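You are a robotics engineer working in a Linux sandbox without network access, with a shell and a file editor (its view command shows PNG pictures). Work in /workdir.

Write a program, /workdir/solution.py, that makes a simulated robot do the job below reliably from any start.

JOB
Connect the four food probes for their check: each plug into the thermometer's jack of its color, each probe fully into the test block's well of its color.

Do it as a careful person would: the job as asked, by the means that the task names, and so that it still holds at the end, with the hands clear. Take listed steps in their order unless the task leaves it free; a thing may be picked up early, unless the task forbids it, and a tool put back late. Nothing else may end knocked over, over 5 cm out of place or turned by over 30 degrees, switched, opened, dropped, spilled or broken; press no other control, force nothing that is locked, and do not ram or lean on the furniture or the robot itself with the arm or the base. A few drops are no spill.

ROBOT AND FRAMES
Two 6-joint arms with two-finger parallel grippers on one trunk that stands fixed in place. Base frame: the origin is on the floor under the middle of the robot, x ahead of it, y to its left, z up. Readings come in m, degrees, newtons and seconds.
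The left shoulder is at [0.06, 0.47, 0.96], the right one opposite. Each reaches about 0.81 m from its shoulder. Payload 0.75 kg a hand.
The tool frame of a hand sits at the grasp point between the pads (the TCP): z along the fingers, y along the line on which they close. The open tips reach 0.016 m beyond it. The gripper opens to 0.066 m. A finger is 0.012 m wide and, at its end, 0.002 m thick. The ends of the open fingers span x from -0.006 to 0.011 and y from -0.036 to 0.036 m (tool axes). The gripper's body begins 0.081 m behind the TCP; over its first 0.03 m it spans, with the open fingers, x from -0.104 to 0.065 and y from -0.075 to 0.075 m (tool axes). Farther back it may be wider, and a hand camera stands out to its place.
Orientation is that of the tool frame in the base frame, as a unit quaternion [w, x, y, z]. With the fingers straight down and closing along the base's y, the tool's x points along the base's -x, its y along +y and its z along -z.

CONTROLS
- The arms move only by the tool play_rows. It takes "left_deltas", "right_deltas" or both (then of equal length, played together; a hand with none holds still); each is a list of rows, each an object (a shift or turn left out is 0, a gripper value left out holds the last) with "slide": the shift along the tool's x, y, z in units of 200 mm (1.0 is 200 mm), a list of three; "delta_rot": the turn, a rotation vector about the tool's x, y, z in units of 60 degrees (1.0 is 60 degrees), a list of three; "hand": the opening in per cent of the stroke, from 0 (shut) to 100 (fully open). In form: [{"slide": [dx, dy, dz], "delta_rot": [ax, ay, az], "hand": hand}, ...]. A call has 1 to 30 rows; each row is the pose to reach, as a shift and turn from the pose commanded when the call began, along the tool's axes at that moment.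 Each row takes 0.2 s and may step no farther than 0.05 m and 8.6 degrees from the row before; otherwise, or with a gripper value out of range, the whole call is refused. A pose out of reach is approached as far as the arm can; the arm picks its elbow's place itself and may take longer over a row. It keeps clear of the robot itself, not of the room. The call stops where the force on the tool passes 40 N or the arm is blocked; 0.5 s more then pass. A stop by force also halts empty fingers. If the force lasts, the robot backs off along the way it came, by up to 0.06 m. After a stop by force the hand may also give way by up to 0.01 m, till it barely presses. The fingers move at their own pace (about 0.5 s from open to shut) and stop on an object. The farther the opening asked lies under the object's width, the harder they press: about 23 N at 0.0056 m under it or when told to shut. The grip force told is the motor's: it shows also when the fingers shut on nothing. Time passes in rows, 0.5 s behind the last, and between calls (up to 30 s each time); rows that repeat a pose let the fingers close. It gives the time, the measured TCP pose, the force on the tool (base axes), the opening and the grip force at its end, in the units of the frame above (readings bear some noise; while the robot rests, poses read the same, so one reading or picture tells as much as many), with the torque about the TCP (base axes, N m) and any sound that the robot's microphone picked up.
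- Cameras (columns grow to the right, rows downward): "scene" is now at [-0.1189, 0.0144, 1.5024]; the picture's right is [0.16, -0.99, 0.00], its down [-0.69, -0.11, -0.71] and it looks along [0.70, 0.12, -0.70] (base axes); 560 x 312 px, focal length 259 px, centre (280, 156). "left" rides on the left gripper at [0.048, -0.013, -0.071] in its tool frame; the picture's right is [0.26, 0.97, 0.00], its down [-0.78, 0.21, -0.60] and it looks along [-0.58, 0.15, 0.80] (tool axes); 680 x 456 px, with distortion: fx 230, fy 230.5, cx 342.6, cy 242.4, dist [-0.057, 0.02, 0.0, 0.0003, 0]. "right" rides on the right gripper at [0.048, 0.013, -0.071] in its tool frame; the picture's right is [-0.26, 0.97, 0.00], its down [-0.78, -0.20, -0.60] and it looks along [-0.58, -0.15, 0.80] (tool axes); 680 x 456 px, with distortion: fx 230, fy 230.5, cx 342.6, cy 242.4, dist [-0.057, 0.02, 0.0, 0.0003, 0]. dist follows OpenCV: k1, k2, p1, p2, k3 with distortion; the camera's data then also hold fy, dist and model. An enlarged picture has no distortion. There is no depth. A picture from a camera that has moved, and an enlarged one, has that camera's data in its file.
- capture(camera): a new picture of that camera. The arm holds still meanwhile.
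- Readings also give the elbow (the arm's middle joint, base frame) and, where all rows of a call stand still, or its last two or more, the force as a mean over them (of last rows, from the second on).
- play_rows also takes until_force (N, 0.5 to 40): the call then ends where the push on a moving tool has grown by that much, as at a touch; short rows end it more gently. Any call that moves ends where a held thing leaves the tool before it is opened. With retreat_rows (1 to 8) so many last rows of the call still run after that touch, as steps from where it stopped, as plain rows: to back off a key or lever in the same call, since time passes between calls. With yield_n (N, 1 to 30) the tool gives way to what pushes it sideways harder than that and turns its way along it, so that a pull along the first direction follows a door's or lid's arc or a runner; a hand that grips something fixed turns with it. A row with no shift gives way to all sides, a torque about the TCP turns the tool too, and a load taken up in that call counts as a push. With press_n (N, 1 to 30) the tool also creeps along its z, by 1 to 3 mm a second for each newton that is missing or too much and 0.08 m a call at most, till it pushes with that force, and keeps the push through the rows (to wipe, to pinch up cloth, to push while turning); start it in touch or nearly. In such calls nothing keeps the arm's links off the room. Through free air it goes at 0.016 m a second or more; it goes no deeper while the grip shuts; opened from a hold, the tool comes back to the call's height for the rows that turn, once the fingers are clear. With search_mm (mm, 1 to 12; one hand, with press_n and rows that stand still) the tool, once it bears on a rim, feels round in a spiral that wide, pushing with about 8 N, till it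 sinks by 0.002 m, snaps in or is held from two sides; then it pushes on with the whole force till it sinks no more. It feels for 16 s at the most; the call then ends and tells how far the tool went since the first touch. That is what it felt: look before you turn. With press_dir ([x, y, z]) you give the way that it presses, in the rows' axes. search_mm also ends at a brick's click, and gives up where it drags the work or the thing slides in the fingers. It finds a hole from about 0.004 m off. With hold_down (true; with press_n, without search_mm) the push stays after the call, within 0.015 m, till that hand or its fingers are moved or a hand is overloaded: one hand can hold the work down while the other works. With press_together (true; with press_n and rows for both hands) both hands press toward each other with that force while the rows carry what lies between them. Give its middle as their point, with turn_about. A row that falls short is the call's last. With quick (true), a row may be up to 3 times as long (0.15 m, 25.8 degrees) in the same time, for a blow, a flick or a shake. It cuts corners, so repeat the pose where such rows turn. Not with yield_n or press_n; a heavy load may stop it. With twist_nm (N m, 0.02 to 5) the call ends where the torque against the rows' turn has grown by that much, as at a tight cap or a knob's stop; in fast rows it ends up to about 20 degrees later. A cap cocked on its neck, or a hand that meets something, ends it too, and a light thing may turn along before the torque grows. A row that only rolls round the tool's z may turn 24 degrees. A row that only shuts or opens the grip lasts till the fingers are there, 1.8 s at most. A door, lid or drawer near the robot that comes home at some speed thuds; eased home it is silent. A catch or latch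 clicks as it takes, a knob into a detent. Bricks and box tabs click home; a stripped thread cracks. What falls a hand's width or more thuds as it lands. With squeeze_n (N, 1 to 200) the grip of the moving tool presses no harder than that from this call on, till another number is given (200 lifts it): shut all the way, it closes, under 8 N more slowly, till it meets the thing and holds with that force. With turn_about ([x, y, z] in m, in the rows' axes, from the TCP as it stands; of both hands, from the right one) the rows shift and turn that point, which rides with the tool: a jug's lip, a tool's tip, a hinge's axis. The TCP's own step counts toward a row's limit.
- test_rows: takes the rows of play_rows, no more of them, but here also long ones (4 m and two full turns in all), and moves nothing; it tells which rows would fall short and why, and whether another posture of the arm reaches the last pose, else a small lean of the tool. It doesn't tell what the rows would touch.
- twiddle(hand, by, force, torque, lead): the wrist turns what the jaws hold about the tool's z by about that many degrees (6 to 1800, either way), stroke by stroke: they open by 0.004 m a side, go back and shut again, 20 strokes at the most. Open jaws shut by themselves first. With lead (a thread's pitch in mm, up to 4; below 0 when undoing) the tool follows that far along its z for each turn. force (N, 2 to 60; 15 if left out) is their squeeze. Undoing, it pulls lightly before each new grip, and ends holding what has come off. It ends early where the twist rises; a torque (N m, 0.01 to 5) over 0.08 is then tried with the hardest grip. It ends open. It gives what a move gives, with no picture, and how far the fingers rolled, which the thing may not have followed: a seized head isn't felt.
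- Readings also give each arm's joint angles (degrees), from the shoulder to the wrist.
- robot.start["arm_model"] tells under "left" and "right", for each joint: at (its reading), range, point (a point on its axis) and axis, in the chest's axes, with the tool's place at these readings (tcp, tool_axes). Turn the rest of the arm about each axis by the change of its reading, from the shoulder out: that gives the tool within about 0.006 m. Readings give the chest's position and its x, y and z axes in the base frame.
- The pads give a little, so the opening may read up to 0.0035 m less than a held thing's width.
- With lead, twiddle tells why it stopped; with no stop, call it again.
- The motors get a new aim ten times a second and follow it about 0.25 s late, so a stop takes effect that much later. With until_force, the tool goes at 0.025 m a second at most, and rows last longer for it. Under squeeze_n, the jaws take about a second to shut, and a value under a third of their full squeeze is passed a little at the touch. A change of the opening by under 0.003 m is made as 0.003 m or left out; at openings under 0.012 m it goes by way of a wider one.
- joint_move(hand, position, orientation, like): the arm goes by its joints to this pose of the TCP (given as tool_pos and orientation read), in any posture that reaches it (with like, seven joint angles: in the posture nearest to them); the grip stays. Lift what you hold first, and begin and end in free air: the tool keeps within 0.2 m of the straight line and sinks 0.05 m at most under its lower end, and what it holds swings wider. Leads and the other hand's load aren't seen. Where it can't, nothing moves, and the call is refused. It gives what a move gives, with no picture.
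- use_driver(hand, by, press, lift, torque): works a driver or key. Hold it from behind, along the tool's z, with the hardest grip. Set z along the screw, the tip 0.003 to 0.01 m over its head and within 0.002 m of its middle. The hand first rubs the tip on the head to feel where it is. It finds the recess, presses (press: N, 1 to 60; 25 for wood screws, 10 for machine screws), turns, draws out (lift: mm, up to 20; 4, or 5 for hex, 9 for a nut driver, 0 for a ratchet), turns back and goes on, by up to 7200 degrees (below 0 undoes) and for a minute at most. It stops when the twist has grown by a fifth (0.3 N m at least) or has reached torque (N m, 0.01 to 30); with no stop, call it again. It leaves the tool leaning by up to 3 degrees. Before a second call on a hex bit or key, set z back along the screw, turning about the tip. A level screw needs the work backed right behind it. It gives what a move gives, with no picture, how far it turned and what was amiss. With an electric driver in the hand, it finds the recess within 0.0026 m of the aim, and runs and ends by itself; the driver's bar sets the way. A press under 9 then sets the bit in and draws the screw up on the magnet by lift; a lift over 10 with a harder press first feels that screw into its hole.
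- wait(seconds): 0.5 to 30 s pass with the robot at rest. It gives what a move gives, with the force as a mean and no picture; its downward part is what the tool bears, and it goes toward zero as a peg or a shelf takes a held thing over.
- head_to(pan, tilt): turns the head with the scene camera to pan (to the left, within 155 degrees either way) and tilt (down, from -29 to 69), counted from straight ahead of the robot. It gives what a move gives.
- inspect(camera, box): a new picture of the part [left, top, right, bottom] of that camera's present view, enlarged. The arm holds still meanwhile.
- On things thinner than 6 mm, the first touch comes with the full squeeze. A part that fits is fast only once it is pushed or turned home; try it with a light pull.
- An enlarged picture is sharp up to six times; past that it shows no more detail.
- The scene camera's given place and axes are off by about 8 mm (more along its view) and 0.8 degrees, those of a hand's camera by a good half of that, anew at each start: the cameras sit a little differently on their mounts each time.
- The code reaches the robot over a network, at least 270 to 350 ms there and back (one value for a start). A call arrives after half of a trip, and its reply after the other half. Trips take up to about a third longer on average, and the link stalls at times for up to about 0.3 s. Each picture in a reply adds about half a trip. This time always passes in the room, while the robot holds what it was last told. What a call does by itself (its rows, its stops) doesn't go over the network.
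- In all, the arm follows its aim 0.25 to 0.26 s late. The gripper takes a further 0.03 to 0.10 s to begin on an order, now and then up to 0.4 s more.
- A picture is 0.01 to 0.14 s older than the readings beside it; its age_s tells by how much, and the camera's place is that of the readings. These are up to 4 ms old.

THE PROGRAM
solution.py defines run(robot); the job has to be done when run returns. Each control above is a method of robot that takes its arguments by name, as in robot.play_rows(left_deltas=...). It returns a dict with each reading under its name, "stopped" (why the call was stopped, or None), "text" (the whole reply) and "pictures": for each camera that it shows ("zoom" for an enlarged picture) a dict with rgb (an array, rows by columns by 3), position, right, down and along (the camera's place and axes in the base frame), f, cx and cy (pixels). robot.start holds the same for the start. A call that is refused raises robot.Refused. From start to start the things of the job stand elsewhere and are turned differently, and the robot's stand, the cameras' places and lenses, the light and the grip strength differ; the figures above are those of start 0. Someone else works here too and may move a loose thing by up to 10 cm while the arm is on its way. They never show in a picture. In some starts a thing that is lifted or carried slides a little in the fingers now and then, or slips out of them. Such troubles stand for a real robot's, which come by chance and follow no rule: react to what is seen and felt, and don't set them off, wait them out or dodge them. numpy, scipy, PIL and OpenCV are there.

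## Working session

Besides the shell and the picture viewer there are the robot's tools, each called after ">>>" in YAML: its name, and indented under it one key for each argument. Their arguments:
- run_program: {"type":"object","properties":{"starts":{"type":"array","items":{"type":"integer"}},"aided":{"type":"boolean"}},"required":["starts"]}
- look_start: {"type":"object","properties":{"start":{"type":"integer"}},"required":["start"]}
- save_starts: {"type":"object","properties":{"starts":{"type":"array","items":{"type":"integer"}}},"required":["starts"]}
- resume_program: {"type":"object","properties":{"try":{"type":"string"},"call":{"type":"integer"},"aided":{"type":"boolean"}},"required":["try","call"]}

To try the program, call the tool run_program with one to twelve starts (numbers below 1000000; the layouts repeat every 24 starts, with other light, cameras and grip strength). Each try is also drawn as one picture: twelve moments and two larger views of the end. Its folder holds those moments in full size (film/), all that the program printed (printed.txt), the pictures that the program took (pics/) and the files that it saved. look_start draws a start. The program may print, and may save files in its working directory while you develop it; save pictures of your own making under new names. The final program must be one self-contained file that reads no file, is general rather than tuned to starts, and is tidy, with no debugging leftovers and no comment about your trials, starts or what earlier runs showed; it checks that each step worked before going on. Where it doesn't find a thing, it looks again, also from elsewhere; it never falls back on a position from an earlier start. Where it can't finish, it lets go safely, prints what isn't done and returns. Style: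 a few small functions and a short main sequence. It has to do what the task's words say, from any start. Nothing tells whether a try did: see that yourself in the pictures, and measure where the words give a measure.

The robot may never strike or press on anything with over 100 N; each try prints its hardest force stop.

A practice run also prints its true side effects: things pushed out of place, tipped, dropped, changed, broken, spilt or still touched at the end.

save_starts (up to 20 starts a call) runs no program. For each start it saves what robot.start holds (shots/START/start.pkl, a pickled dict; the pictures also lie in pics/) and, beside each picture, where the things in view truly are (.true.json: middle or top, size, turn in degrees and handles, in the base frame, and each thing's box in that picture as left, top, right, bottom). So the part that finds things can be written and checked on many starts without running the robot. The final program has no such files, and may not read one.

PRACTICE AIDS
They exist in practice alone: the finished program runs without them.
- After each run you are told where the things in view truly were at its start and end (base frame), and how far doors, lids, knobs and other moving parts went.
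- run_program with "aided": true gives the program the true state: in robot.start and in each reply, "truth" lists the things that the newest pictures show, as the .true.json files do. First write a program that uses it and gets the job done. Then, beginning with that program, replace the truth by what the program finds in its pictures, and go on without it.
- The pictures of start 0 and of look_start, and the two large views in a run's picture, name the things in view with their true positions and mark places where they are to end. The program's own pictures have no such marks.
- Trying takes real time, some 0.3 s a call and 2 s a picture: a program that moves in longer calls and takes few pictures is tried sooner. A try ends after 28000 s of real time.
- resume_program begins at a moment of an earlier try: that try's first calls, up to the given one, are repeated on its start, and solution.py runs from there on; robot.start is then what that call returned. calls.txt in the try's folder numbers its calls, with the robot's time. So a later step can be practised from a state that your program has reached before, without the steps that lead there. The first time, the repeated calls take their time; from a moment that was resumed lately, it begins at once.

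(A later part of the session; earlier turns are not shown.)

```bash
cd /workdir && sed -n 1,400p solution.py
```

```text
"""Connects four food probes: each plug into the thermometer, each probe into the test block.

The head camera finds the boxes and the loose ends of the leads. A hand then takes one end,
measures with its own camera how it holds it, lines it up with its socket and pushes till it snaps.
"""
import contextlib
import copy
import itertools

import cv2
import numpy as np
from scipy.spatial.transform import Rotation

COLOURS = ("green", "red", "blue", "yellow")
X, Y, Z = np.eye(3)


class Trouble(Exception):
    """A step did not work."""


# Poses, as 4 x 4 matrices


def unit(v):
    return v / np.linalg.norm(v, axis=-1, keepdims=True)


def frame(turn=(0, 0, 0), shift=(0, 0, 0)):
    """A pose from a rotation (matrix or vector) and a place."""
    pose, turn = np.eye(4), np.asarray(turn, float)
    pose[:3, :3] = turn if turn.ndim == 2 else Rotation.from_rotvec(turn).as_matrix()
    pose[:3, 3] = shift
    return pose


def inv(pose):
    return frame(pose[:3, :3].T, -pose[:3, :3].T @ pose[:3, 3])


def apply(pose, points):
    return np.asarray(points) @ pose[:3, :3].T + pose[:3, 3]


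def twist(pose):
    """Shift and rotation vector of a pose."""
    return np.r_[pose[:3, 3], Rotation.from_matrix(pose[:3, :3]).as_rotvec()]


def moved(pose, shift):
    return frame(shift=shift) @ pose


def turned(pose, turn, pivot=None):
    pivot = pose[:3, 3] if pivot is None else pivot
    return frame(turn, pivot) @ moved(pose, -pivot)


def heading(pose):
    return np.arctan2(pose[1, 0], pose[0, 0])


def levelled(pose):
    return frame(Z * heading(pose), pose[:3, 3])


def turns(pose, span, step):
    """The pose, turned about the upright by up to so many degrees either way."""
    return [turned(pose, Z * np.radians(angle)) for angle in np.arange(-span, span + step / 2, step)]


def grid(*axes):
    return np.array(list(itertools.product(*axes)), float)


# Pictures


def ramp(v, low, high):
    return np.clip((v - low) / (high - low), 0, 1)


class View:
    """A picture without distortion, with its camera."""

    def __init__(self, pic):
        axes = np.c_[pic["right"], pic["down"], pic["along"]]
        self.pose = frame(Rotation.from_matrix(axes).as_matrix(), pic["position"])
        self.f, self.centre = pic["f"], np.array([pic["cx"], pic["cy"]]) - 0.5
        rgb = np.asarray(pic["rgb"], np.float32)
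        self.rgb = cv2.GaussianBlur(rgb, (0, 0), 0.8)
        self.light = cv2.GaussianBlur((rgb / 255) ** 1.6, (0, 0), 0.8)
        self.size = np.array(rgb.shape[1::-1])
        self.clear = np.ones(rgb.shape[:2], np.float32)
        self.masks = {}

    @property
    def eye(self):
        return self.pose[:3, 3]

    def project(self, points):
        q = apply(inv(self.pose), points)
        return self.centre + self.f * q[..., :2] / np.maximum(q[..., 2:], 1e-3)

    def at_height(self, pixels, height):
        """Where the rays of these pixels meet a level plane."""
        flat = (np.asarray(pixels) - self.centre) / self.f
        rays = np.concatenate([flat, np.ones_like(flat[..., :1])], -1) @ self.pose[:3, :3].T
        return self.eye + rays * (height - self.eye[2]) / rays[..., 2:]

    def without(self, solids):
        """The same view, blind where these convex solids stand in it."""
        view = copy.copy(self)
        view.clear = self.clear.copy()
        for corners in solids:
            hull = cv2.convexHull(self.project(corners).clip(-3e4, 3e4).round().astype(np.int32))
            cv2.fillConvexPoly(view.clear, hull, 0)
        return view

    def mask(self, what):
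        """How much each pixel looks like one of the colours, any of them, or a dark thing, from 0 to 1."""
        if what not in self.masks:
            r, g, b = np.moveaxis(self.rgb, -1, 0)
            top = self.rgb.max(-1) + 12
            self.masks[what] = {
                "red": lambda: ramp((r - g - 1.5 * np.abs(g - b)) / top, 0.15, 0.35),
                "yellow": lambda: ramp((np.minimum(r, g) - b - 2 * np.maximum(g - r, 0)) / top, 0.29, 0.41),
                "green": lambda: ramp((g - np.maximum(r, b)) / top, 0.05, 0.2),
                "blue": lambda: ramp((b - 0.5 * (r + g)) / top, 0.1, 0.28),
                "any": lambda: np.max([self.mask(colour) for colour in COLOURS], 0),
                "dark": lambda: 1 - ramp(np.log(top), np.log(40), np.log(160)),
            }[what]().astype(np.float32)
        return self.masks[what]

    def uncovered(self, colour):
        """The same view, with a colour filled in where leads of other colours lie over it."""
        view = copy.copy(self)
        others = np.max([self.mask(other) for other in COLOURS if other != colour], 0)
        cover = cv2.dilate(np.uint8(others > 0.4), np.ones((3, 3), np.uint8), iterations=2)
        filled = cv2.inpaint(np.uint8(255 * self.mask(colour)), cover, 3, cv2.INPAINT_TELEA)
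        view.masks = {**self.masks, colour: np.maximum(self.mask(colour), filled / np.float32(255))}
        return view

    def sample(self, image, pixels):
        """The image's values at a table of pixels; 0 outside it."""
        pixels = np.asarray(pixels, np.float32)
        return cv2.remap(image, pixels[..., 0], pixels[..., 1], cv2.INTER_LINEAR)

    def shows(self, what, points, hidden=0.3):
        """How much of a colour is seen at each of these points."""
        pixels = self.project(np.reshape(points, (-1, np.shape(points)[-2], 3)))
        clear = self.sample(self.clear, pixels)
        return clear * self.sample(self.mask(what), pixels) + (1 - clear) * hidden


def seek(view, marks, guesses, span, step):
    """Slides a model from each guess to where its marks match the picture best.

    marks lists (colour, points, weight). Gives the pose and its score, 1 being a full match.
    """
    line = np.arange(-span, span + step / 2, step)
    shifts, best, top = grid(line, line, [0])[:, None], None, -np.inf
    for guess in guesses:
        score = sum(weight * view.shows(what, apply(guess, points) + shifts).mean(1) for what, points, weight in marks)
        if score.max() > top:
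            best, top = moved(guess, shifts[score.argmax(), 0]), score.max()
    return best, top


def find_edges(view, pixels, normals, what, reach):
    """For each outline point, how far along its normal the colour ends, and how plainly."""
    steps = np.arange(-reach - 4, reach + 5)
    lines = pixels[:, None] + normals[:, None] * steps[:, None]
    rgb, inside, clear = (view.sample(image, lines) for image in (view.light, view.mask(what), view.clear))
    slope = np.linalg.norm(rgb[:, 5:-3] - rgb[:, 3:-5], axis=-1) / (rgb.max((1, 2))[:, None] + 0.02)
    drop = np.maximum(inside[:, :-8] + inside[:, 1:-7] - inside[:, 7:-1] - inside[:, 8:], 0) / 2
    drop *= clear[:, :-8] * clear[:, 8:]
    score = slope * drop * np.exp(-0.7 * (steps[4:-4] / reach) ** 2)
    best, row = score.argmax(1).clip(1, 2 * reach - 1), np.arange(len(score))
    a, b, c = (slope[row, best + i] for i in (-1, 0, 1))
    fine = np.clip((c - a) / (2 * np.maximum(2 * b - a - c, 1e-6)), -0.7, 0.7)
    return best - reach + fine, ramp(drop[row, best], 0.05, 0.4) * ramp(b, 0.01, 0.06), clear[:, reach + 4]


def fit_once(view, outline, guess, spread, reaches):
    pose = guess
    for reach in reaches:
        camera, found = inv(pose) @ view.pose, []
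        for what, points, outs in outline(camera[:3, 3]):
            if len(points):
                normals = outs @ camera[:3, :2]
                gain = view.f / ((points - camera[:3, 3]) @ camera[:3, 2]) / np.linalg.norm(normals, axis=1)
                edges = find_edges(view, view.project(apply(pose, points)), unit(normals), what, reach)
                found.append((gain[:, None] * np.c_[outs, np.cross(points, outs)], *edges))
        rows, gaps, plain, in_sight = (np.concatenate(column) for column in zip(*found))
        step, off = np.zeros(6), twist(inv(guess) @ pose)
        for scale in (0.6, 0.4, 0.3, 0.22, 0.22):
            w = plain / (1 + ((gaps - rows @ step) / (scale * reach + 0.2)) ** 2) ** 2 / (1 + 0.3 * reach) ** 2
            step = np.linalg.solve((rows.T * w) @ rows + np.diag(spread ** -2), (rows.T * w) @ gaps - off / spread ** 2)
        pose = pose @ frame(step[3:], step[:3])
    hits = np.sum((plain > 0.3) / (1 + ((gaps - rows @ step) / 1.5) ** 4))
    return pose, hits / max(in_sight.sum(), 60), hits


def fit(view, outline, guesses, shift, turn, reaches=(20, 12, 7, 4, 3, 3)):
    """Moves a model from each guess till its outline lies on the picture's edges.

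    outline(eye) lists (colour, points, outward normals) in the model's frame; shift and turn say how
    unsure the guesses are. Gives the best pose and the share of the outline in sight that was found.
    """
    spread = np.r_[np.ones(3) * shift, np.ones(3) * turn]
    return max((fit_once(view, outline, guess, spread, reaches) for guess in guesses), key=lambda one: one[2])[:2]


def along_sight(view, pose, depths):
    return [moved(pose, unit(pose[:3, 3] - view.eye) * depth) for depth in depths]


def rim_outline(corners, eye, step, closed=True):
    """Points along a chain of corners, with the outward normals as seen from the eye."""
    a, b = (corners, np.roll(corners, -1, 0)) if closed else (corners[:-1], corners[1:])
    counts = np.maximum(np.linalg.norm(b - a, axis=1) // step, 1).astype(int)
    share = np.concatenate([0.07 + 0.86 * (np.arange(n) + 0.5) / n for n in counts])[:, None]
    a, b = np.repeat(a, counts, 0), np.repeat(b, counts, 0)
    points = a + share * (b - a)
    outs = unit(np.cross(b - a, points - eye))
    return points, outs * np.sign(np.sum(outs * (points - corners.mean(0)), 1))[:, None]


def bar_outline(half, radius, eye, step=0.0007):
    """The same for the silhouette of a bar with rounded edges."""
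    half, points, outs = np.subtract(half, radius), [], []
    for signs in grid(*[(-1, 0, 1)] * 3):
        if np.all(signs):
            p = signs * half
            across, a = unit(np.cross(p - eye, X)), np.arange(0, 2 * np.pi, 0.15)[:, None]
            out = np.cos(a) * across + np.sin(a) * np.cross(unit(p - eye), across)
        elif np.count_nonzero(signs) == 2:
            along = 1 - np.abs(signs)
            p = signs * half + np.outer(np.arange(-half @ along, half @ along, step), along)
            out = unit(np.cross(along, p - eye))
            out = out * np.sign(out @ signs)[:, None]
        else:
            continue
        rim = np.all(out * signs >= 0, 1)
        points.append((p + radius * out)[rim])
        outs.append(out[rim])
    return np.vstack(points), np.vstack(outs)


def ring(radius, n):
    a = np.arange(n) * 2 * np.pi / n
    return radius * np.c_[0 * a, np.cos(a), np.sin(a)]


# The things of the job

COUNTER = 0.91


class End:
    """A plug or probe. Its frame lies in the middle of its body, with x along the pin."""

    SIZES = {"plug": (0.028, 0.013, 0.014), "probe": (0.050, 0.014, 0.045)}
    GRIPS = {"plug": (-0.005, -0.001, -0.008), "probe": (-0.005, 0.007, -0.016, 0.001, -0.011)}
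    EDGE, PIN_RADIUS = 0.00175, 0.0017

    def __init__(self, kind, colour):
        self.kind, self.colour, self.name = kind, colour, f"{colour} {kind}"
        self.length, self.width, self.pin = self.SIZES[kind]
        front, half = self.length / 2, self.width / 2
        self.opening = self.width + 0.011
        self.tip, self.home = X * (front + self.pin), frame(shift=-X * front)
        self.body = grid((-front - 0.008, front + 0.001), *[(-half - 0.001, half + 0.001)] * 2)
        self.needle = grid((front, self.tip[0] + 0.001), *[(-0.002, 0.002)] * 2)
        along, sides = np.linspace(-front + 0.001, front - 0.001, 8), np.linspace(-0.011, 0.011, 7)
        self.marks = [(colour, points, weight) for points, weight in (
            (grid(along, *[(0.002 - half, half - 0.002)] * 2), 0.8),
            (grid(-front - np.array([0.005, 0.009, 0.013, 0.017]), [0], [-0.001]), 0.2),
            (grid(along, (-0.016, 0.016), [0]), -0.3),
            (grid(front + np.array([0.008, 0.012, 0.016]), sides, [0]), -0.5),
            (grid(-front - np.array([0.011, 0.016]), (-0.007, 0.007), [0]), -0.2))]
        self.box, self.pose, self.failures = None, None, 0
        self.mistaken = False  # it was not where the head saw it
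        self.caught = True  # its lead may run under its box: every look so far showed it at the box's side
        self.short = None  # how far it has yet to go, once its pin is in the socket
        self.force = 0  # the thrust at which it snapped in; 0 till it has

    @property
    def socket(self):
        return self.box.pose @ frame(shift=self.box.places[self.colour])

    def hinders(self, other):
        """Whether this end's pin lies where the fingers would close on another end."""
        if self is other or self.short is not None or self.pose is None or other.pose is None:
            return False
        pin = apply(inv(other.pose) @ self.pose, np.linspace(X * self.length / 2, self.tip, 10))
        return bool(np.all(np.abs(pin + 0.005 * X)[:, :2] < (0.008, 0.018), 1).any())

    def outline(self, eye):
        return [(self.colour, *bar_outline(np.array([self.length, self.width, self.width]) / 2, self.EDGE, eye))]

    def pin_outline(self, eye):
        """The sides of the pin, as far as they show beyond the body."""
        across = unit(np.cross(X, self.tip - eye))
        axis = self.tip - np.outer(np.arange(0.002, self.pin, 0.0005), X)
        outs = np.repeat([across, -across], len(axis), 0)
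        points = np.vstack([axis, axis]) + self.PIN_RADIUS * outs
        height = points[:, 2] + (eye[2] - points[:, 2]) * (points[:, 0] - self.length / 2) / (points[:, 0] - eye[0])
        seen = height > self.width / 2 + 0.001
        return points[seen], outs[seen]

    def outline_before(self, socket):
        """The outline, and the pin where it shows against the coloured disc of a socket at this pose."""
        def outline(eye):
            points, outs = self.pin_outline(eye)
            near, far = apply(inv(socket), points), apply(inv(socket), eye)
            radius = np.linalg.norm(near + (far - near) * near[:, :1] / (near[:, :1] - far[0]), axis=1)
            seen = (radius > 0.004) & (radius < 0.011) & (near[:, 0] < 0)
            return self.outline(eye) + [(self.colour, points[seen], -outs[seen])]
        return outline


class Box:
    """The thermometer or the test block. Its frame lies amid the row of sockets, with x into the box."""

    PITCH, DISC, HEIGHT = 0.036, 0.01204, 0.03
    LABEL = np.array([[0.00535, -0.01373], [0.02185, -0.01373], [0.02185, 0.01373], [0.00535, 0.01373]])
    LABEL = np.c_[LABEL, np.full(4, 0.02613)]
    SPOTS = np.vstack([ring(0.008, 8), grid((0.009, 0.018), (-0.01, -0.004, 0.004, 0.01), [0.02613])])
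    PLACES = np.outer(np.array([1.5, 0.5, -0.5, -1.5]) * PITCH, Y)
    GAPS = grid([0], np.arange(-2, 3) * PITCH, (-0.006, 0.006, 0.019))
    FLANKS = grid(np.arange(-0.004, 0.04, 0.001), (-0.1, -0.091, 0.091, 0.1), [-0.028])
    CORNERS = grid((-0.002, 0.08), (-0.087, 0.087), (-0.027, 0.028))

    def __init__(self, order, pose):
        self.places, self.pose, self.free = dict(zip(order, self.PLACES)), pose, list(order)

    @classmethod
    def marks_of(cls, colour):
        return [(colour, cls.SPOTS, 1), (colour, ring(0.016, 8), -0.4)]

    def marks(self):
        return [(colour, points + at, weight / len(COLOURS))
                for colour, at in self.places.items() for _, points, weight in self.marks_of(colour)]

    def outline(self, origin=np.zeros(3)):
        """The rims of the coloured labels, and of the discs round the free sockets."""
        rims = [(colour, self.LABEL + at - origin) for colour, at in self.places.items()]
        rims += [(colour, ring(self.DISC, 72) + self.places[colour] - origin) for colour in self.free]
        return lambda eye: [(colour, *rim_outline(rim, eye, 0.001)) for colour, rim in rims]


def finger_outline(gap):
    """The silhouette of the open fingertips, in the tool's frame."""
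    tip = np.array([[0.0083, 0.0075, 0.001], [0.005, 0.0015, 0.016], [0.005, 0, 0.016],
                    [-0.005, 0, 0.016], [-0.0076, 0, 0.001]]) + Y * gap / 2
    return lambda eye: [("dark", *rim_outline(tip * [1, side, 1], eye, 0.0005, closed=False)) for side in (-1, 1)]


def finger_solids(gap):
    """The corners of the fingers, in the tool's frame."""
    pad = np.array([[-0.0053, -0.0002, 0.0163], [0.0053, -0.0002, 0.0163], [0.0175, 0.0057, -0.04],
                    [0.022, 0.0085, -0.058], [-0.019, 0.0066, -0.06]])
    back = pad + np.outer([0.002, 0.002, 0.025, 0.028, 0.028], Y)
    return [(np.vstack([pad, back]) + Y * gap / 2) * [1, side, 1] for side in (-1, 1)]


# The arms

DOWN = np.diag([-1.0, 1.0, -1.0])
ARM, HAND = 0.606, 0.2
OPEN, FINGERTIP = 0.066, np.array([-0.005, 0, 0.016])
JOINTS, STIFFNESS = [0, 1, 3, 4, 5, 6], (80, 260, 260, 80, 160, 11)


def path(start, goal, step):
    """Poses that lead straight from start to goal."""
    shift, turn = goal[:3, 3] - start[:3, 3], twist(goal @ inv(start))[3:]
    n = int(max(1, np.ceil(np.linalg.norm(shift) / step), np.ceil(np.linalg.norm(turn) / np.radians(7.5))))
    return [moved(turned(start, turn * i / n), shift * i / n) for i in range(1, n + 1)]


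class Arm:
    """One arm: its readings, the pose it was last told (aim) and its camera."""

    def __init__(self, robot, name):
        self.robot, self.name = robot, name
        self.side = 1 if name == "left" else -1
        self.shoulder = np.array([0.06, 0.47 * self.side, 0.96])
        self.offset, self.skew = np.zeros(3), np.eye(3)
        self.read(robot.start)
        self.aim = self.pose
        self.camera = View(robot.start["pictures"][name])
        self.mount = self.given_mount = inv(self.pose) @ self.camera.pose
        model = robot.start["arm_model"][name]
        self.zero, self.axes = np.radians(model["at"])[JOINTS], unit(np.array(model["axis"])[JOINTS])
        self.pivots = np.array(model["point"])[JOINTS] + robot.start["chest position"]
        self.hold, self.calibrated, self.partner = None, False, None
```

```bash
cd /workdir && sed -n 400,800p solution.py
```

```text
    def read(self, reply):
        w, x, y, z = reply[self.name + "_orientation"]
        turn = Rotation.from_quat([x, y, z, w]).as_matrix()
        self.pose = self.corrected(frame(turn, reply[self.name + "_tool_pos"]))
        self.force = np.array(reply.get(self.name + "_mean force", reply[self.name + "_ft_force"]))
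        self.angles = np.radians(reply[self.name + "_joint angles"])[JOINTS]
        self.gap = reply[self.name + "_finger_gap"]
        self.heard = str(reply.get("heard", ""))

    def corrected(self, pose):
        return frame(self.skew @ pose[:3, :3], pose[:3, 3] + self.offset)

    def as_read(self, pose):
        return frame(self.skew.T @ pose[:3, :3], pose[:3, 3] - self.offset)

    def correct(self, pose):
        """Takes this to be the tool's true pose, and corrects all further readings alike."""
        reading, aim = self.as_read(self.pose), self.as_read(self.aim)
        self.offset, self.skew = pose[:3, 3] - reading[:3, 3], pose[:3, :3] @ reading[:3, :3].T
        self.pose, self.aim = pose, self.corrected(aim)

    def posture(self, pose):
        """For a pose of the tool: the way from shoulder to wrist, and the wrist's bend and roll in degrees."""
        pose = self.as_read(pose)
        way = apply(pose, -HAND * Z) - self.shoulder
        length = np.linalg.norm(way)
        slope = np.arcsin(way[2] / length) - np.arccos(min(length / ARM, 1))
        forearm = (np.cos(slope) * unit(way * [1, 1, 0]) + np.sin(slope) * Z) @ pose[:3, :3]
        return way, np.degrees(np.arccos(forearm[2])), np.degrees(np.arctan2(forearm[1], -forearm[0]))

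    def spare(self, pose):
        """How much reach is left at a pose; below 0 where the arm can't take it."""
        way, bend, roll = self.posture(pose)
        return min(ARM - np.linalg.norm(way), (126 - bend) * 0.003, (175 - abs(roll)) * 0.003)

    def drawn_in(self, pose, spare):
        """The pose, shifted toward the shoulder if it leaves less reach than this."""
        way = self.posture(pose)[0]
        flat = np.linalg.norm(way[:2])
        return moved(pose, way * [1, 1, 0] * min(0, np.sqrt((ARM - spare) ** 2 - way[2] ** 2) / flat - 1))

    def leaning(self, aim, force):
        """The aim at which the soft joints push with this force where they would else come to rest."""
        motion, give = np.eye(4), np.eye(4)
        for axis, pivot, angle, stiffness in zip(self.axes, self.pivots, self.angles - self.zero, STIFFNESS):
            way, at = motion[:3, :3] @ axis, apply(motion, pivot) + self.offset
            give = give @ turned(np.eye(4), way * (np.cross(way, self.pose[:3, 3] - at) @ force) / stiffness, at)
            motion = motion @ turned(np.eye(4), axis * angle, pivot)
        return give @ aim

    def play(self, poses, gap=None, thrust=False):
        """Moves through these poses. Only a thrust may be stopped on the way."""
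        for first in range(0, len(poses), 30):
            aims = [self.drawn_in(pose, 0.002) for pose in poses[first:first + 30]]
            steps = [twist(inv(self.as_read(self.aim)) @ self.as_read(aim)) for aim in aims]
            grip = {} if gap is None else {"hand": float(100 * gap / OPEN)}
            rows = [{"slide": (step[:3] / 0.2).tolist(), "delta_rot": (np.degrees(step[3:]) / 60).tolist(), **grip}
                    for step in steps]
            try:
                reply = self.robot.play_rows(**{self.name + "_deltas": rows}, quick=thrust)
            except self.robot.Refused as refusal:
                raise Trouble(refusal) from refusal
            self.read(reply)
            self.aim = self.pose if reply["stopped"] else aims[-1]
            if f"({self.partner.name} hand)" in str(reply["stopped"]):
                self.partner.read(reply)
                self.partner.aim = self.partner.pose
            if self.hold is not None and self.gap < 0.008:
                self.hold = None
                raise Trouble("it slipped out of the fingers")
            if reply["stopped"] and not thrust:
                raise Trouble(reply["stopped"])

    def go(self, *goals, step=0.035, gap=None):
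        legs = zip((self.aim, *goals), goals)
        self.play([pose for start, goal in legs for pose in path(start, goal, step)], gap)

    def travel(self, goal, gap=None):
        """A long move, which turns the wrist the way round that its joint allows."""
        via = []
        if abs(self.posture(self.aim)[2] - self.posture(goal)[2]) > 160:
            middle = (self.aim[:3, 3] + goal[:3, 3]) / 2
            out = middle - self.shoulder
            via = [turned(frame(DOWN, middle), Z * np.arctan2(out[1], out[0]))]
        self.go(*via, self.drawn_in(goal, 0.008), gap=gap)

    @property
    def lag(self):
        return self.aim @ inv(self.pose)

    def settle(self, goal, within):
        """Goes to a pose and makes up for the joints' lag, unless the tool comes to bear on something."""
        for _ in range(4):
            self.go(self.lag @ goal, step=0.008)
            if np.all(np.abs((inv(goal) @ self.pose)[:3, 3]) < within) or self.force[2] > 8:
                return

    def close_in(self, aim, way):
        """Comes up to an aim along a fixed way, so that the joints lag as they did the last time."""
        back = moved(aim, -0.028 * way)
        self.play(path(self.aim, back, 0.02) + [back] + path(back, aim, 0.006))

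    def set_gap(self, gap):
        self.play([self.aim] * 3, gap)

    def park(self):
        spot = frame(DOWN, [0.25, 0.52 * self.side, 1.15])
        if np.abs(self.aim - spot).max() > 1e-3:
            self.travel(spot)

    def look(self, points, margin):
        """An enlarged picture of the hand's camera that shows these points."""
        camera = self.camera
        camera.pose = self.pose @ self.mount
        pixels = np.clip(camera.project(points), 0, camera.size)
        half = camera.size / 2 * np.clip(np.max((np.ptp(pixels, axis=0) + 2 * margin) / camera.size), 1 / 6, 1)
        middle = np.clip((pixels.max(0) + pixels.min(0)) / 2, half, camera.size - half)
        box = np.r_[middle - half, middle + half].round().tolist()
        view = View(self.robot.inspect(camera=self.name, box=box)["pictures"]["zoom"])
        self.pose = self.corrected(view.pose @ inv(self.given_mount))
        view.pose = self.pose @ self.mount
        return view

    def fingers(self):
        """The fingers as solids, the one nearer to the camera first."""
        return [apply(self.pose, solid) for solid in finger_solids(self.gap)][::self.side]

    def find_fingertips(self):
        """Learns where the camera truly sits, from the open fingertips. Tells whether it saw them."""
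        view = self.look(apply(self.pose, grid([0], (-0.035, 0.035), [0.014])), 45)
        view.pose, outline = self.mount, finger_outline(self.gap)
        marks = [("dark", points - side * 0.0007 * outs, side)
                 for _, points, outs in outline(view.eye) for side in (-1, 1)]
        guesses = [frame(shift=unit(0.016 * Z - view.eye) * depth) for depth in np.arange(-0.012, 0.013, 0.003)]
        pose, _ = seek(view, marks, guesses, 0.02, 0.0008)
        pose, share = fit(view, outline, [pose], 0.005, 0.01, (14, 10, 6, 4, 3, 3))
        if share > 0.5:
            self.mount, self.calibrated = inv(pose) @ self.mount, True
        return self.calibrated


class Push:
    """A straight push, which starts from where the arm rests."""

    def __init__(self, arm, way):
        self.arm, self.way = arm, way
        self.aim, self.start, self.idle = arm.aim, arm.pose[:3, 3], arm.force
        self.gone, self.snapped, self.astray = 0, False, False

    def ahead(self, step, force):
        return self.arm.leaning(moved(self.aim, self.way * (self.gone + step)), self.way * force)

    def play(self, poses, thrust=False):
        """Gives how much farther these poses took the tool."""
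        self.arm.play(poses, thrust=thrust)
        shift = self.arm.pose[:3, 3] - self.start
        before, self.gone = self.gone, shift @ self.way
        self.astray = np.linalg.norm(shift - self.gone * self.way) > 0.006
        self.snapped |= "snap" in self.arm.heard
        return self.gone - before

    def on(self, distance, force, step):
        """Pushes on in steps till it has gone that far, is held up against that force or hears a snap."""
        load = lean = 0
        while self.gone < distance and max(load, lean - 6) < force and not self.snapped:
            gain = self.play(path(self.arm.aim, self.ahead(step, lean), 0.008))
            load = max((self.idle - self.arm.force) @ self.way, 0)
            lean = load if gain > step / 3 else lean + 2.5
            if np.linalg.norm((self.arm.aim - self.arm.pose)[:3, 3]) > 0.075:
                return

    def thrust(self, force):
        """A short, firm push that ends in a light one. Gives how much farther it took the tool."""
        rise = [self.ahead(0.004, lean) for lean in np.linspace(8, force, 2 + force // 18)]
        return self.play(path(self.arm.aim, rise[0], 0.04) + rise[1:] + rise[-1:] + rise[::-1], thrust=True)

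    def home(self, distance, most=55):
        """Thrusts, more firmly after each that gains little, till it hears the snap. Gives the last force."""
        force = 15
        while self.gone < distance and force <= min(most, 55) and not (self.snapped or self.astray):
            if self.thrust(force) < 0.003 and not self.snapped:
                force += 5
        return force

    def ease(self):
        """Stays where it has got to, without pushing."""
        self.arm.go(moved(self.aim, self.arm.pose[:3, 3] - self.start), step=0.01)


# The survey from the head


def take_overview(robot, pan):
    """Two enlarged pictures of the counter from the head camera, joined side by side."""
    robot.head_to(pan=pan, tilt=46)
    whole = View(robot.capture(camera="scene")["pictures"]["scene"])
    pixels = whole.project(grid((0.21, 0.69), (-0.58, 0.58), [COUNTER]))
    low, high = pixels.min(0), pixels.max(0)
    size = whole.size * min(np.max((high - low) / whole.size / [2, 1]), 0.5)
    left, top = np.clip((low + high) / 2 - size * [1, 0.5], 0, whole.size - size * [2, 1])
    tiles = [robot.inspect(camera="scene", box=[float(v) for v in (x, top, x + size[0], top + size[1])])
             for x in (left, left + size[0])]
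    tiles = [tile["pictures"]["zoom"] for tile in tiles]
    return View({**tiles[0], "rgb": np.hstack([tile["rgb"] for tile in tiles])})


def blobs(view, what, size, count):
    """The pixels where a patch of a colour stands out from what is round it, the plainest first."""
    amount = cv2.blur(view.mask(what) * view.clear, size) - cv2.blur(view.mask(what), (45, 45))
    for _ in range(count):
        _, top, _, pixel = cv2.minMaxLoc(amount)
        if top > 0.2:
            yield pixel
        cv2.ellipse(amount, (pixel, (2.5 * size[0], 2.5 * size[1]), 0), 0, -1)


def find_boxes(view, most_yaw):
    """The dark thermometer and the light block, by the kind of end that they take, with their order of colours."""
    marks = [("any", np.vstack([Box.SPOTS + at for at in Box.PLACES]), 1), ("any", Box.GAPS, -0.6)]
    guesses = [frame(Z * np.radians(yaw), [0.44, y, COUNTER + Box.HEIGHT])
               for yaw in range(-most_yaw, most_yaw + 1, 8) for y in np.arange(-0.375, 0.4, 0.25)]
    boxes = []
    for _ in range(2):
        pose, _ = seek(view, marks, guesses, 0.13, 0.005)
        pose, _ = seek(view, marks, turns(pose, 6, 2), 0.005, 0.001)
        seen = {colour: view.shows(colour, apply(pose, Box.SPOTS + Box.PLACES[:, None])).mean(1) for colour in COLOURS}
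        order = max(itertools.permutations(COLOURS), key=lambda one: sum(seen[c][i] for i, c in enumerate(one)))
        box = Box(order, pose)
        pose, _ = fit(view, box.outline(), [pose], [0.004, 0.004, 1e-5], [1e-4, 1e-4, 0.1], (4, 3, 3))
        pose = box.pose = levelled(pose)
        if min(seen[colour][i] for i, colour in enumerate(order)) < 0.3:
            return None
        boxes.append((np.median(view.shows("dark", apply(pose, Box.GAPS))), box))
        view = view.without([apply(pose, Box.CORNERS)])
    boxes.sort(key=lambda pair: pair[0])
    return {"probe": boxes[0][1], "plug": boxes[1][1]}


def check_sockets(view, ends, boxes):
    """Sees whether the ends that were put in their sockets are still there."""
    middle = grid((-0.012, -0.008, -0.004), (-0.003, 0.003), [0])
    for end in ends:
        end.box, end.pose = boxes[end.kind], None
        if end.short is not None:
            pose = end.socket @ end.home @ frame(shift=-X * end.short)
            _, score = seek(view, [(end.colour, middle, 1)], [pose], 0.004, 0.002)
            if score > 0.5:
                end.pose = pose
                end.box.free.remove(end.colour)
            else:
                end.short = None


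def find_end(view, end):
    """Where a loose end fits the picture best, and by how much the fit is better than it has to be."""
    height = COUNTER + end.width / 2
    spots = [view.at_height(pixel, height) for pixel in blobs(view, end.colour, (11, 9), 8)]
    guesses = [frame(Z * np.radians(yaw), spot) for spot in spots for yaw in range(0, 360, 15)]
    if not guesses:
        return None, 0
    pose, _ = seek(view, end.marks, guesses, 0.018, 0.003)
    pose, score = seek(view, end.marks, turns(pose, 12, 3), 0.004, 0.001)
    return pose, score - 0.68 + 0.03 * end.failures


def find_in_turn(view, ends):
    """Finds ends one after the other, each where no earlier one lies. Gives their poses and total merit."""
    poses, total = {}, 0
    for end in ends:
        pose, merit = find_end(view, end)
        if merit > 0:
            poses[end], total = pose, total + merit
            view = view.without([apply(pose, end.body)])
    return poses, total


def find_ends(view, ends):
    """Looks before the boxes for the ends whose place is not known."""
    boxes = {end.box for end in ends}
    back = max(box.pose[0, 3] for box in boxes) + 0.08
    view = view.without([apply(box.pose, Box.CORNERS) for box in boxes] + [grid((back, 2), (-2, 2), [COUNTER])]
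                        + [apply(end.pose, end.body) for end in ends if end.pose is not None])
    for colour in COLOURS:
        orders = itertools.permutations(end for end in ends if end.colour == colour and end.pose is None)
        bare = view.uncovered(colour)
        poses, _ = max((find_in_turn(bare, order) for order in orders), key=lambda one: one[1])
        for end, pose in poses.items():
            end.pose = pose


# Choosing a hand and its tilt

TOO_FAR = 120


def grasp(end, pitch, at=-0.005):
    """The tool's pose in the frame of an end, leaning back by pitch, with the fingertips just over the counter."""
    pitch = np.radians(pitch)
    beyond = (end.width / 2 - 0.0015 - 0.005 * abs(np.sin(pitch))) / np.cos(pitch)
    return frame(-Y * pitch, X * at) @ frame(DOWN, Z * (0.016 - beyond))


def sidestep(end, boxes):
    """The turn about a loose end's pin that keeps the fingers' backs off a box close behind it."""
    places = [apply(inv(box.pose), end.pose[:3, 3]) for box in boxes]
    room = min((-x for x, y, _ in places if abs(y) < 0.11), default=1)
    roll = np.radians(22) * ramp(-room, -0.048, -0.026) * end.pose[0, 1]
    return frame(X * roll, Z * abs(roll) * end.opening / 3)


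def best_roll(arm, end, hold):
    """The turn about the pin with which this hand best reaches the socket, and what it costs."""
    def cost(roll):
        spare = arm.spare(end.socket @ frame(X * np.radians(roll)) @ end.home @ inv(hold))
        return abs(roll) + 3 * max(abs(roll) - 20, 0) + 5000 * max(0.024 - spare, 0)
    roll = min(range(-30, 31, 5), key=cost)
    return frame(X * np.radians(roll)), cost(roll)


def best_pitch(arm, end):
    """The pitch of this hand that suits both the place of an end and its socket, and what it costs."""
    def cost(pitch):
        tool = grasp(end, pitch)
        return (min(best_roll(arm, end, inv(tool))[1], TOO_FAR) + abs(pitch - 12)
                + 8000 * max(0.016 - arm.spare(end.pose @ tool), 0))
    pitch = min(range(6, 37, 3), key=cost)
    return pitch, cost(pitch)


# Measuring with a hand's camera


def crowding(view, end, points):
    """How much of the other leads' colours is seen at these points."""
    return sum(view.shows(colour, points, hidden=0).mean() for colour in COLOURS if colour != end.colour)


def sight_end(arm, end, span):
    """Finds a loose end under the hand. Gives the picture."""
    around = apply(end.pose, end.body + np.sign(end.body) * [span, span, 0])
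    view = arm.look(around, 10).without(arm.fingers()).uncovered(end.colour)
    pose, _ = seek(view, end.marks, turns(end.pose, 20, 10), span, span / 15)
    guesses = [guess @ frame(X * roll) for guess in along_sight(view, pose, (-0.012, 0, 0.012))
               for roll in np.radians([0, -25, 25, 45])]
    pose, share = fit(view, end.outline, guesses, 0.015, 0.1)
    if share < 0.4:
        end.mistaken = True
        raise Trouble("it is not where it was")
    end.pose = levelled(pose)
    return view


def is_reversed(view, end):
    """Whether the lead leaves an end where its pin was thought to be."""
    view = view.without([apply(end.pose, end.body.clip(-end.length / 2))])
    tail = grid(-end.length / 2 - np.array([0.006, 0.009, 0.012, 0.015]), np.linspace(-0.004, 0.004, 9), (-0.003, 0))
    back, front = (view.shows(end.colour, apply(end.pose, way * tail).reshape(4, -1, 3), hidden=0).max(1).mean()
                   for way in ([1, 1, 1], [-1, 1, 1]))
    return front > back + 0.4


def best_grip(view, end):
    """The place along a loose end that leaves the fingers most room. After a failure another is preferred."""
    grips = np.roll(End.GRIPS[end.kind], -end.failures)
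    room = grid(np.linspace(-0.008, 0.008, 9), np.linspace(-0.016, 0.016, 17), (-0.003, 0.007, 0.017))
    return min(grips, key=lambda at: crowding(view, end, apply(end.pose, room + X * at)) + 3 * abs(at - grips[0]))


def sight_box(arm, box):
    """Finds a box before the empty hand, and takes from it where the hand truly is."""
    view = arm.look(apply(box.pose, Box.CORNERS * [0.3, 1.2, 1.5]), 15).without(arm.fingers())
    pose, _ = seek(view, box.marks(), [moved(box.pose, Z * z) for z in (-0.01, 0, 0.01)], 0.045, 0.003)
    pose, share = fit(view, box.outline(), along_sight(view, pose, (-0.015, 0, 0.015)), 0.02, 0.1)
    true, reading = box.pose @ inv(pose) @ arm.pose, arm.as_read(arm.pose)
    if share < 0.45 or np.linalg.norm(twist(true @ inv(reading))[3:]) > 0.16:
        arm.correct(reading)
        raise Trouble("the box is not where it was")
    arm.correct(true)


def centred(arm):
    """The pose of the held end, set midway between the fingers. Blur shows it a little toward the farther one."""
    return arm.pose @ moved(arm.hold, Y * (0.0003 * arm.side - arm.hold[1, 3]))


def sight_hold(arm, end):
    """Measures how the fingers hold an end, and sees that no other lead came along."""
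    view = arm.look(apply(centred(arm), end.body), 25).without(arm.fingers()[:1])
    slips = grid((0, -0.005, 0.005), (0, -0.004, 0.004), (0, -0.2, 0.2))
    guesses = [centred(arm) @ frame(Y * tilt, [x, 0, z]) for x, z, tilt in slips]
    held, share = fit(view, end.outline, guesses, [0.005, 0.0001, 0.005], [0.01, 0.08, 0.01], (16, 9, 5, 3, 3))
    if share < 0.25:
        raise Trouble("it does not show in the fingers")
    arm.hold = inv(arm.pose) @ held
    along, _, up = apply(inv(arm.hold), 0.016 * Z)
    if not (-0.0085 < up < 0.003 and abs(along) < end.length / 2 - 0.001 and abs(arm.hold[2, 0]) < 0.75):
        raise Trouble("it does not sit well in the fingers")
    top = grid(np.arange(inv(arm.hold)[0, 3] - 0.005, end.length / 2, 0.001), np.linspace(-0.005, 0.005, 7), [0])
    if crowding(view, end, apply(held, top + Z * end.width / 2)) > 0.08:
        raise Trouble("another lead is caught on it")
```

```bash
cd /workdir && sed -n 800,1180p solution.py
```

```text
        raise Trouble("another lead is caught on it")


def find_socket(view, end, socket, known):
    """Where an end's socket is. If its place is known and the fingers hide most of it, that is only touched up."""
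    outline = end.box.outline(end.box.places[end.colour])
    guesses = [socket] if known else [socket, seek(view, Box.marks_of(end.colour), [socket], 0.012, 0.001)[0]]
    guesses = [pose for guess in guesses for pose in along_sight(view, guess, (-0.006, 0, 0.006))]
    found, share = fit(view, outline, guesses, 0.008, 0.005 if known else 0.02)
    if share > 0.52:
        return found
    if not known:
        raise Trouble("its socket is not where it was")
    return fit(view, outline, [socket], 0.0007, 0.002, (5, 3, 3))[0]


def sight_pin(arm, end, socket, known=True):
    """Measures the socket and the held end in one picture. Gives the socket, and the pin's tip in its frame."""
    around = np.vstack([apply(centred(arm), end.body), apply(socket, ring(0.016, 8)), apply(socket, Box.LABEL)])
    view = arm.look(around, 10).without(arm.fingers()[:1])
    held = centred(arm)
    past = view.without([*arm.fingers(), apply(held, end.body), apply(held, end.needle)])
    socket = find_socket(past, end, socket, known)
    outline = end.outline_before(inv(held) @ socket)
    guesses = [held @ frame(shift=[x, 0, -x]) for x in (0, -0.0015, 0.0015)]
    held, share = fit(view, outline, guesses, [0.003, 0.0001, 0.003], [0.01, 0.03, 0.01], (16, 10, 6, 4, 3, 3))
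    if share < 0.2:
        raise Trouble("it does not show in the fingers")
    arm.hold = inv(arm.pose) @ held
    return socket, apply(inv(socket) @ held, end.tip)


# The steps


def calibrate(arm, box):
    """Shows the open fingertips to the hand's camera against the counter, unless that is done."""
    if arm.calibrated:
        return
    for back, aside in ((0.10, 0.06), (0.08, 0), (0.12, 0.1)):
        arm.travel(frame(DOWN, apply(box.pose, [-back, aside * arm.side, 0.06])), gap=OPEN)
        if arm.find_fingertips():
            return
    raise Trouble(f"the {arm.name} fingertips do not show")


def back_up(arm, box):
    """Slides a light box back with the shut fingers till the ledge behind it holds it. Gives where that is."""
    def before(back, up):
        tips = frame(Z * 0.6 * bearing, box.pose[:3, 3] - X * back + Z * up) @ frame(-Y * np.radians(40))
        return tips @ frame(DOWN) @ frame(shift=-FINGERTIP)
    bearing = np.arctan2(*(box.pose[:3, 3] - arm.shoulder)[1::-1])
    calibrate(arm, box)
    arm.travel(before(0.07, 0.045), gap=OPEN)
    sight_box(arm, box)
    arm.set_gap(0)
    arm.settle(before(0.04, 0.01), 0.004)
    arm.close_in(arm.lag @ before(0.008, 0.01), X)
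    push = Push(arm, X)
    try:
        push.on(0.11, 18, 0.005)
    finally:
        push.ease()
        rest = apply(arm.pose, FINGERTIP)[0]
        arm.go(moved(arm.aim, -0.02 * X), moved(arm.aim, 0.08 * Z - 0.05 * X), step=0.02)
    return rest


def take_bearings(arm, end):
    """Looks at the box from over the socket, with the arm posed as it will be there."""
    calibrate(arm, end.box)
    tool = grasp(end, best_pitch(arm, end)[0])
    roll, _ = best_roll(arm, end, inv(tool))
    arm.travel(end.socket @ frame(shift=[-0.05, 0, 0.075]) @ roll @ tool, gap=OPEN)
    sight_box(arm, end.box)


def grip(arm, end, goal, widest):
    """Sinks the open fingers round an end and closes them; higher up if they pinch more than its body."""
    for rise in (0, 0.003, 0.005):
        arm.settle(moved(goal, rise * Z), (0.004, 0.003, 0.0012))
        if arm.pose[2, 3] > goal[2, 3] + 0.007 or arm.force[2] > 18:
            if end.short is None:
                arm.set_gap(0.056)  # drags aside what a fingertip rests on
            raise Trouble("something lies in the fingers' way")
        arm.set_gap(0)
        if arm.gap < end.width - 0.0035:
            raise Trouble("the fingers missed it")
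        if arm.gap < widest:
            arm.hold = inv(arm.pose) @ end.pose
            return
        arm.set_gap(end.opening)
    raise Trouble("the fingers did not get it alone")


def look_over(arm, end, boxes):
    """Brings the hand over a loose end, the right way round. Gives the grasp for it."""
    for _ in range(2):
        pitch, _ = best_pitch(arm, end)
        over = end.pose @ sidestep(end, boxes) @ grasp(end, pitch)
        arm.travel(moved(over, 0.1 * Z), gap=end.opening)
        arm.go(moved(over, 0.07 * Z))
        view = sight_end(arm, end, 0.04 if end.failures else 0.025)
        if not is_reversed(view, end):
            return grasp(end, pitch, best_grip(view, end))
        end.pose = turned(end.pose, np.pi * Z)
    raise Trouble("it does not show which way it points")


def pick(arm, end, boxes):
    """Takes a loose end, and draws its pin out from under whatever lies on it."""
    tool, lean = look_over(arm, end, boxes), sidestep(end, boxes)
    lag = arm.lag
    for _ in range(3):
        arm.go(*[lag @ moved(end.pose @ lean @ tool, up * Z) for up in (0.05, 0.02)], step=0.015)
        sight_end(arm, end, 0.012)
        lag = (lag + arm.lag) / 2
        if abs((inv(end.pose) @ arm.pose - lean @ tool)[1, 3]) < 0.003:
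            break
    grip(arm, end, end.pose @ lean @ tool, end.width - 0.0002)
    arm.hold = arm.hold @ lean
    arm.go(moved(arm.aim, 0.018 * Z), moved(arm.aim, 0.04 * Z - (end.pin + 0.005) * end.pose[:3, 0]), step=0.015)
    sight_hold(arm, end)


def carry(arm, end):
    """Brings a held end over its socket, high enough that its lead is laid over the others."""
    roll, cost = best_roll(arm, end, arm.hold)
    arm.go(moved(arm.aim, 0.045 * Z), step=0.02)
    arm.travel(end.socket @ frame(shift=[-0.03, 0, 0.065] - end.tip) @ roll @ inv(arm.hold))
    if cost > TOO_FAR + 30:
        raise Trouble(f"the {arm.name} hand can't reach the socket with this hold")
    sight_hold(arm, end)


def sight_line(arm, end):
    """The way in which the camera looks at the pin's tip, in the end's frame, scaled to 1 along the pin."""
    way = end.tip - (inv(arm.hold) @ arm.mount)[:3, 3]
    return way / way[0]


def is_in(tip):
    """Whether a pin's tip, given in the socket's frame, is in the hole."""
    return tip[0] > 0.004 and np.linalg.norm(tip[1:]) < 0.005


def hover(arm, end, goal, lag, back):
    """Brings the pin's tip to so far before a goal, along the camera's line of sight."""
    way = sight_line(arm, end)
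    before = goal @ frame(shift=-end.tip - back * way) @ inv(arm.hold)
    arm.close_in(lag @ before, unit(goal[:3, :3] @ way))


def spot_socket(arm, end, roll):
    """Measures the socket from a little aside, where the fingers hide less of it."""
    for aside in (0.009, 0.018, 0.027):
        hover(arm, end, end.socket @ moved(roll, -aside * arm.side * Y), arm.lag, 0.012 + aside / 2)
        with contextlib.suppress(Trouble):
            return sight_pin(arm, end, end.socket, known=False)[0]
    raise Trouble("its socket does not show")


def line_up(arm, end, socket, aim_at, lag):
    """Brings the pin's tip just before a pose in the socket's frame.

    Gives the socket, the joints' lag and the move that sets the tip on that point.
    """
    for turn in range(6):
        hover(arm, end, socket @ aim_at, lag, 0.007)
        socket, tip = sight_pin(arm, end, socket)
        lag, left = (lag + arm.lag) / 2, aim_at[:3, 3] - tip
        way = (inv(socket) @ arm.pose @ arm.hold)[:3, :3] @ sight_line(arm, end)
        miss = way * left[0] / way[0] - left
        if is_in(tip):
            return socket, lag, np.zeros(3)
        if 0.003 < left[0] < 0.011 and np.linalg.norm(miss) < 0.0015 + 0.0004 * turn:
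            return socket, lag, socket[:3, :3] @ left * (1 + 0.0005 / left[0])
    raise Trouble("it can't be lined up with its socket")


def enter(arm, end):
    """Feeds the pin of a held end into its socket. Gives the push that is under way."""
    roll, bias = best_roll(arm, end, arm.hold)[0], 0.0007 * arm.side * Y
    socket, lag = spot_socket(arm, end, roll), arm.lag
    for aside in np.vstack([np.zeros((3, 3)), ring(0.001, 4)]):
        socket, lag, way = line_up(arm, end, socket, moved(roll, bias + aside), lag)
        arm.go(moved(arm.aim, way), step=0.003)
        push = Push(arm, socket[:3, 0])
        push.on(0.007, 8, 0.002)
        socket, tip = sight_pin(arm, end, socket)
        if push.snapped or is_in(tip):
            end.short, end.force = max(end.pin - tip[0], 0.003), 0
            return push
        bias = bias - 0.4 * np.clip(tip * [0, 1, 1], -0.002, 0.002)
        push.ease()
        arm.go(moved(arm.aim, 0.008 * Z - push.way * (push.gone + 0.014)), step=0.006)
    raise Trouble("its pin does not find the hole")


def seat(end, push):
    """Pushes an end whose pin is in the socket till it snaps, and once more. It must have gone the whole way."""
    limit = push.gone + end.short
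    push.on(limit, 6, 0.004)
    force = push.home(limit + 0.012)
    if push.snapped:
        end.force = force
        push.thrust(force)
    left = limit - push.gone
    end.short = 0 if push.snapped and left < 0.0008 else None if push.astray else max(left, 0.003)
    push.ease()
    if end.short != 0:
        raise Trouble("it did not go fully home")


def press(end, push):
    """Presses an end that has snapped in before right to the bottom."""
    push.on(0.01, 6, 0.004)
    push.home(0.02, end.force + 5)
    push.ease()
    end.short = 0


def take_again(arm, end):
    """Takes hold of an end whose pin is in its socket. Gives the push to go on with."""
    tool = grasp(end, best_pitch(arm, end)[0])
    goal = end.pose @ best_roll(arm, end, inv(tool))[0] @ tool
    arm.go(*[arm.lag @ goal @ frame(shift=-Z * back) for back in (0.05, 0.02)], step=0.015, gap=end.opening)
    grip(arm, end, goal, 1.5 * end.width)
    return Push(arm, end.socket[:3, 0])


@contextlib.contextmanager
def tilted(arm, handle):
    """Holds the front of a box just off the counter by an end that is seated in it, then presses that home again."""
    take_bearings(arm, handle)
    try:
        push, lift = take_again(arm, handle), Push(arm, Z)
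        try:
            lift.on(0.006, 10, 0.003)
            yield
        finally:
            arm.go(lift.aim, step=0.006)
            press(handle, push)
    finally:
        let_go(arm, handle)
        arm.park()


def connect(arm, end, boxes, handle):
    """Seats an end. Given a handle, the other hand tilts the box while the end's lead is drawn out from under it."""
    take_bearings(arm, end)
    if end.short is not None:
        finish = press if end.force else seat
        finish(end, take_again(arm, end))
        return
    if handle is None:
        pick(arm, end, boxes)
    else:
        arm.park()
        with tilted(arm.partner, handle):
            pick(arm, end, boxes)
            arm.go(moved(arm.aim, -0.13 * X - 0.012 * Z), step=0.015)
    carry(arm, end)
    seat(end, enter(arm, end))


def put_down(arm, end):
    """Lays a held end on the counter under the hand, clear of the box and of the counter's edge."""
    spot, face = levelled(arm.pose @ arm.hold), end.socket[0, 3]
    back = max(apply(spot, end.tip)[0] - face + 0.035, 0) + min(spot[0, 3] - face + 0.15, 0)
    spot = moved(spot, [-back, 0, COUNTER + end.width / 2 + 0.002 - spot[2, 3]])
    spot = arm.drawn_in(spot @ inv(arm.hold), 0.025)
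    arm.go(moved(arm.aim, -back * X), arm.lag @ moved(spot, 0.02 * Z), step=0.015)
    arm.settle(spot, (0.01, 0.01, 0.003))


def let_go(arm, end):
    """Leaves an end in its socket or on the counter, and lifts the hand clear."""
    if arm.hold is not None and end.short is None:
        with contextlib.suppress(Trouble):
            put_down(arm, end)
    arm.hold = None
    with contextlib.suppress(Trouble):
        arm.set_gap(np.clip(arm.gap, end.opening, OPEN))
        up = arm.aim @ frame(shift=-0.04 * Z)
        arm.go(up, step=0.02)
        arm.go(moved(up, 0.07 * Z - 0.03 * X), step=0.02, gap=OPEN)


# The job

TRIES = 6


class Bench:
    """The arms, and what is known of the boxes and the ends."""

    def __init__(self, robot):
        self.robot, self.arms = robot, [Arm(robot, name) for name in ("left", "right")]
        self.arms[0].partner, self.arms[1].partner = self.arms[::-1]
        self.ends = [End(kind, colour) for kind in End.SIZES for colour in COLOURS]
        self.boxes, self.rests = {}, dict.fromkeys(End.SIZES, np.inf)

    def survey(self):
        """Finds the boxes and the ends, with the arms out of the way. Looks from elsewhere for what is missing."""
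        for arm in self.arms:
            arm.park()
        for pan, most_yaw in ((0, 40), (12, 40), (-12, 80), (0, 80)):
            view = take_overview(self.robot, pan)
            self.boxes = find_boxes(view, most_yaw)
            if self.boxes:
                break
        else:
            raise Trouble("the thermometer and the test block are not both in sight")
        check_sockets(view, self.ends, self.boxes)
        find_ends(view, self.ends)
        for end in self.ends:
            end.caught &= bool(view.shows(end.colour, apply(end.box.pose, Box.FLANKS)).max() > 0.6)

    def search(self, end):
        """Looks down on the counter from each hand, for an end that the head does not see."""
        end.pose, end.mistaken = None, False
        for arm in self.arms:
            spot = np.array([end.socket[0, 3] - 0.16, 0.25 * arm.side, 1.15])
            arm.travel(frame(-Y * np.radians(10), spot) @ frame(DOWN), gap=OPEN)
            view = arm.look(spot + grid((-0.1, 0.2), (-0.4, 0.4), [COUNTER - spot[2]]), 0)
            find_ends(view, self.ends)
            arm.park()
            if end.pose is not None:
                return
        raise Trouble("it is not in sight")

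    def handles(self, end):
        """The ends that are seated in the same box."""
        return [other for other in self.ends if other.box is end.box and other.short == 0]

    def next_end(self):
        """Plugs come before probes, and sockets nearer to the other box first, so that no lead is in the way.

        An end waits for the others if it keeps failing, needs a handle on its box or has a pin lying beside it.
        """
        def rank(end):
            waits = end.caught and not self.handles(end) or any(other.hinders(end) for other in self.ends)
            return end.kind != "plug", end.failures // 2, waits, abs(end.socket[1, 3] - middle)
        middle = np.mean([box.pose[1, 3] for box in self.boxes.values()])
        return min((end for end in self.ends if end.short != 0 and end.failures < TRIES), key=rank, default=None)

    def work_on(self, end):
        """Does the next step for an end: backs its box up with the nearer hand, or connects it."""
        if end.short is None and end.box.pose[0, 3] < self.rests[end.kind] - 0.012:
            arm = min(self.arms, key=lambda arm: np.linalg.norm(arm.shoulder - end.box.pose[:3, 3]))
            self.rests[end.kind] = back_up(arm, end.box)
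            return
        if end.pose is None or end.mistaken:
            self.search(end)
        arm = min(self.arms, key=lambda arm: best_pitch(arm, end)[1])
        handles = self.handles(end) if end.caught else []
        handle = min(handles, key=lambda other: other.pose[1, 3] * arm.side, default=None)
        try:
            connect(arm, end, self.boxes.values(), handle)
        finally:
            let_go(arm, end)


def run(robot):
    bench = Bench(robot)
    try:
        for _ in range(TRIES * len(bench.ends)):
            bench.survey()
            end = bench.next_end()
            if end is None:
                break
            try:
                bench.work_on(end)
            except (Trouble, robot.Refused) as trouble:
                end.failures += 1
                print(f"{end.name}: {trouble}")
    except (Trouble, robot.Refused) as trouble:
        print(trouble)
    left = [end.name for end in bench.ends if end.short != 0]
    print("Not connected: " + ", ".join(left) if left else "All plugs and probes are seated.")
```

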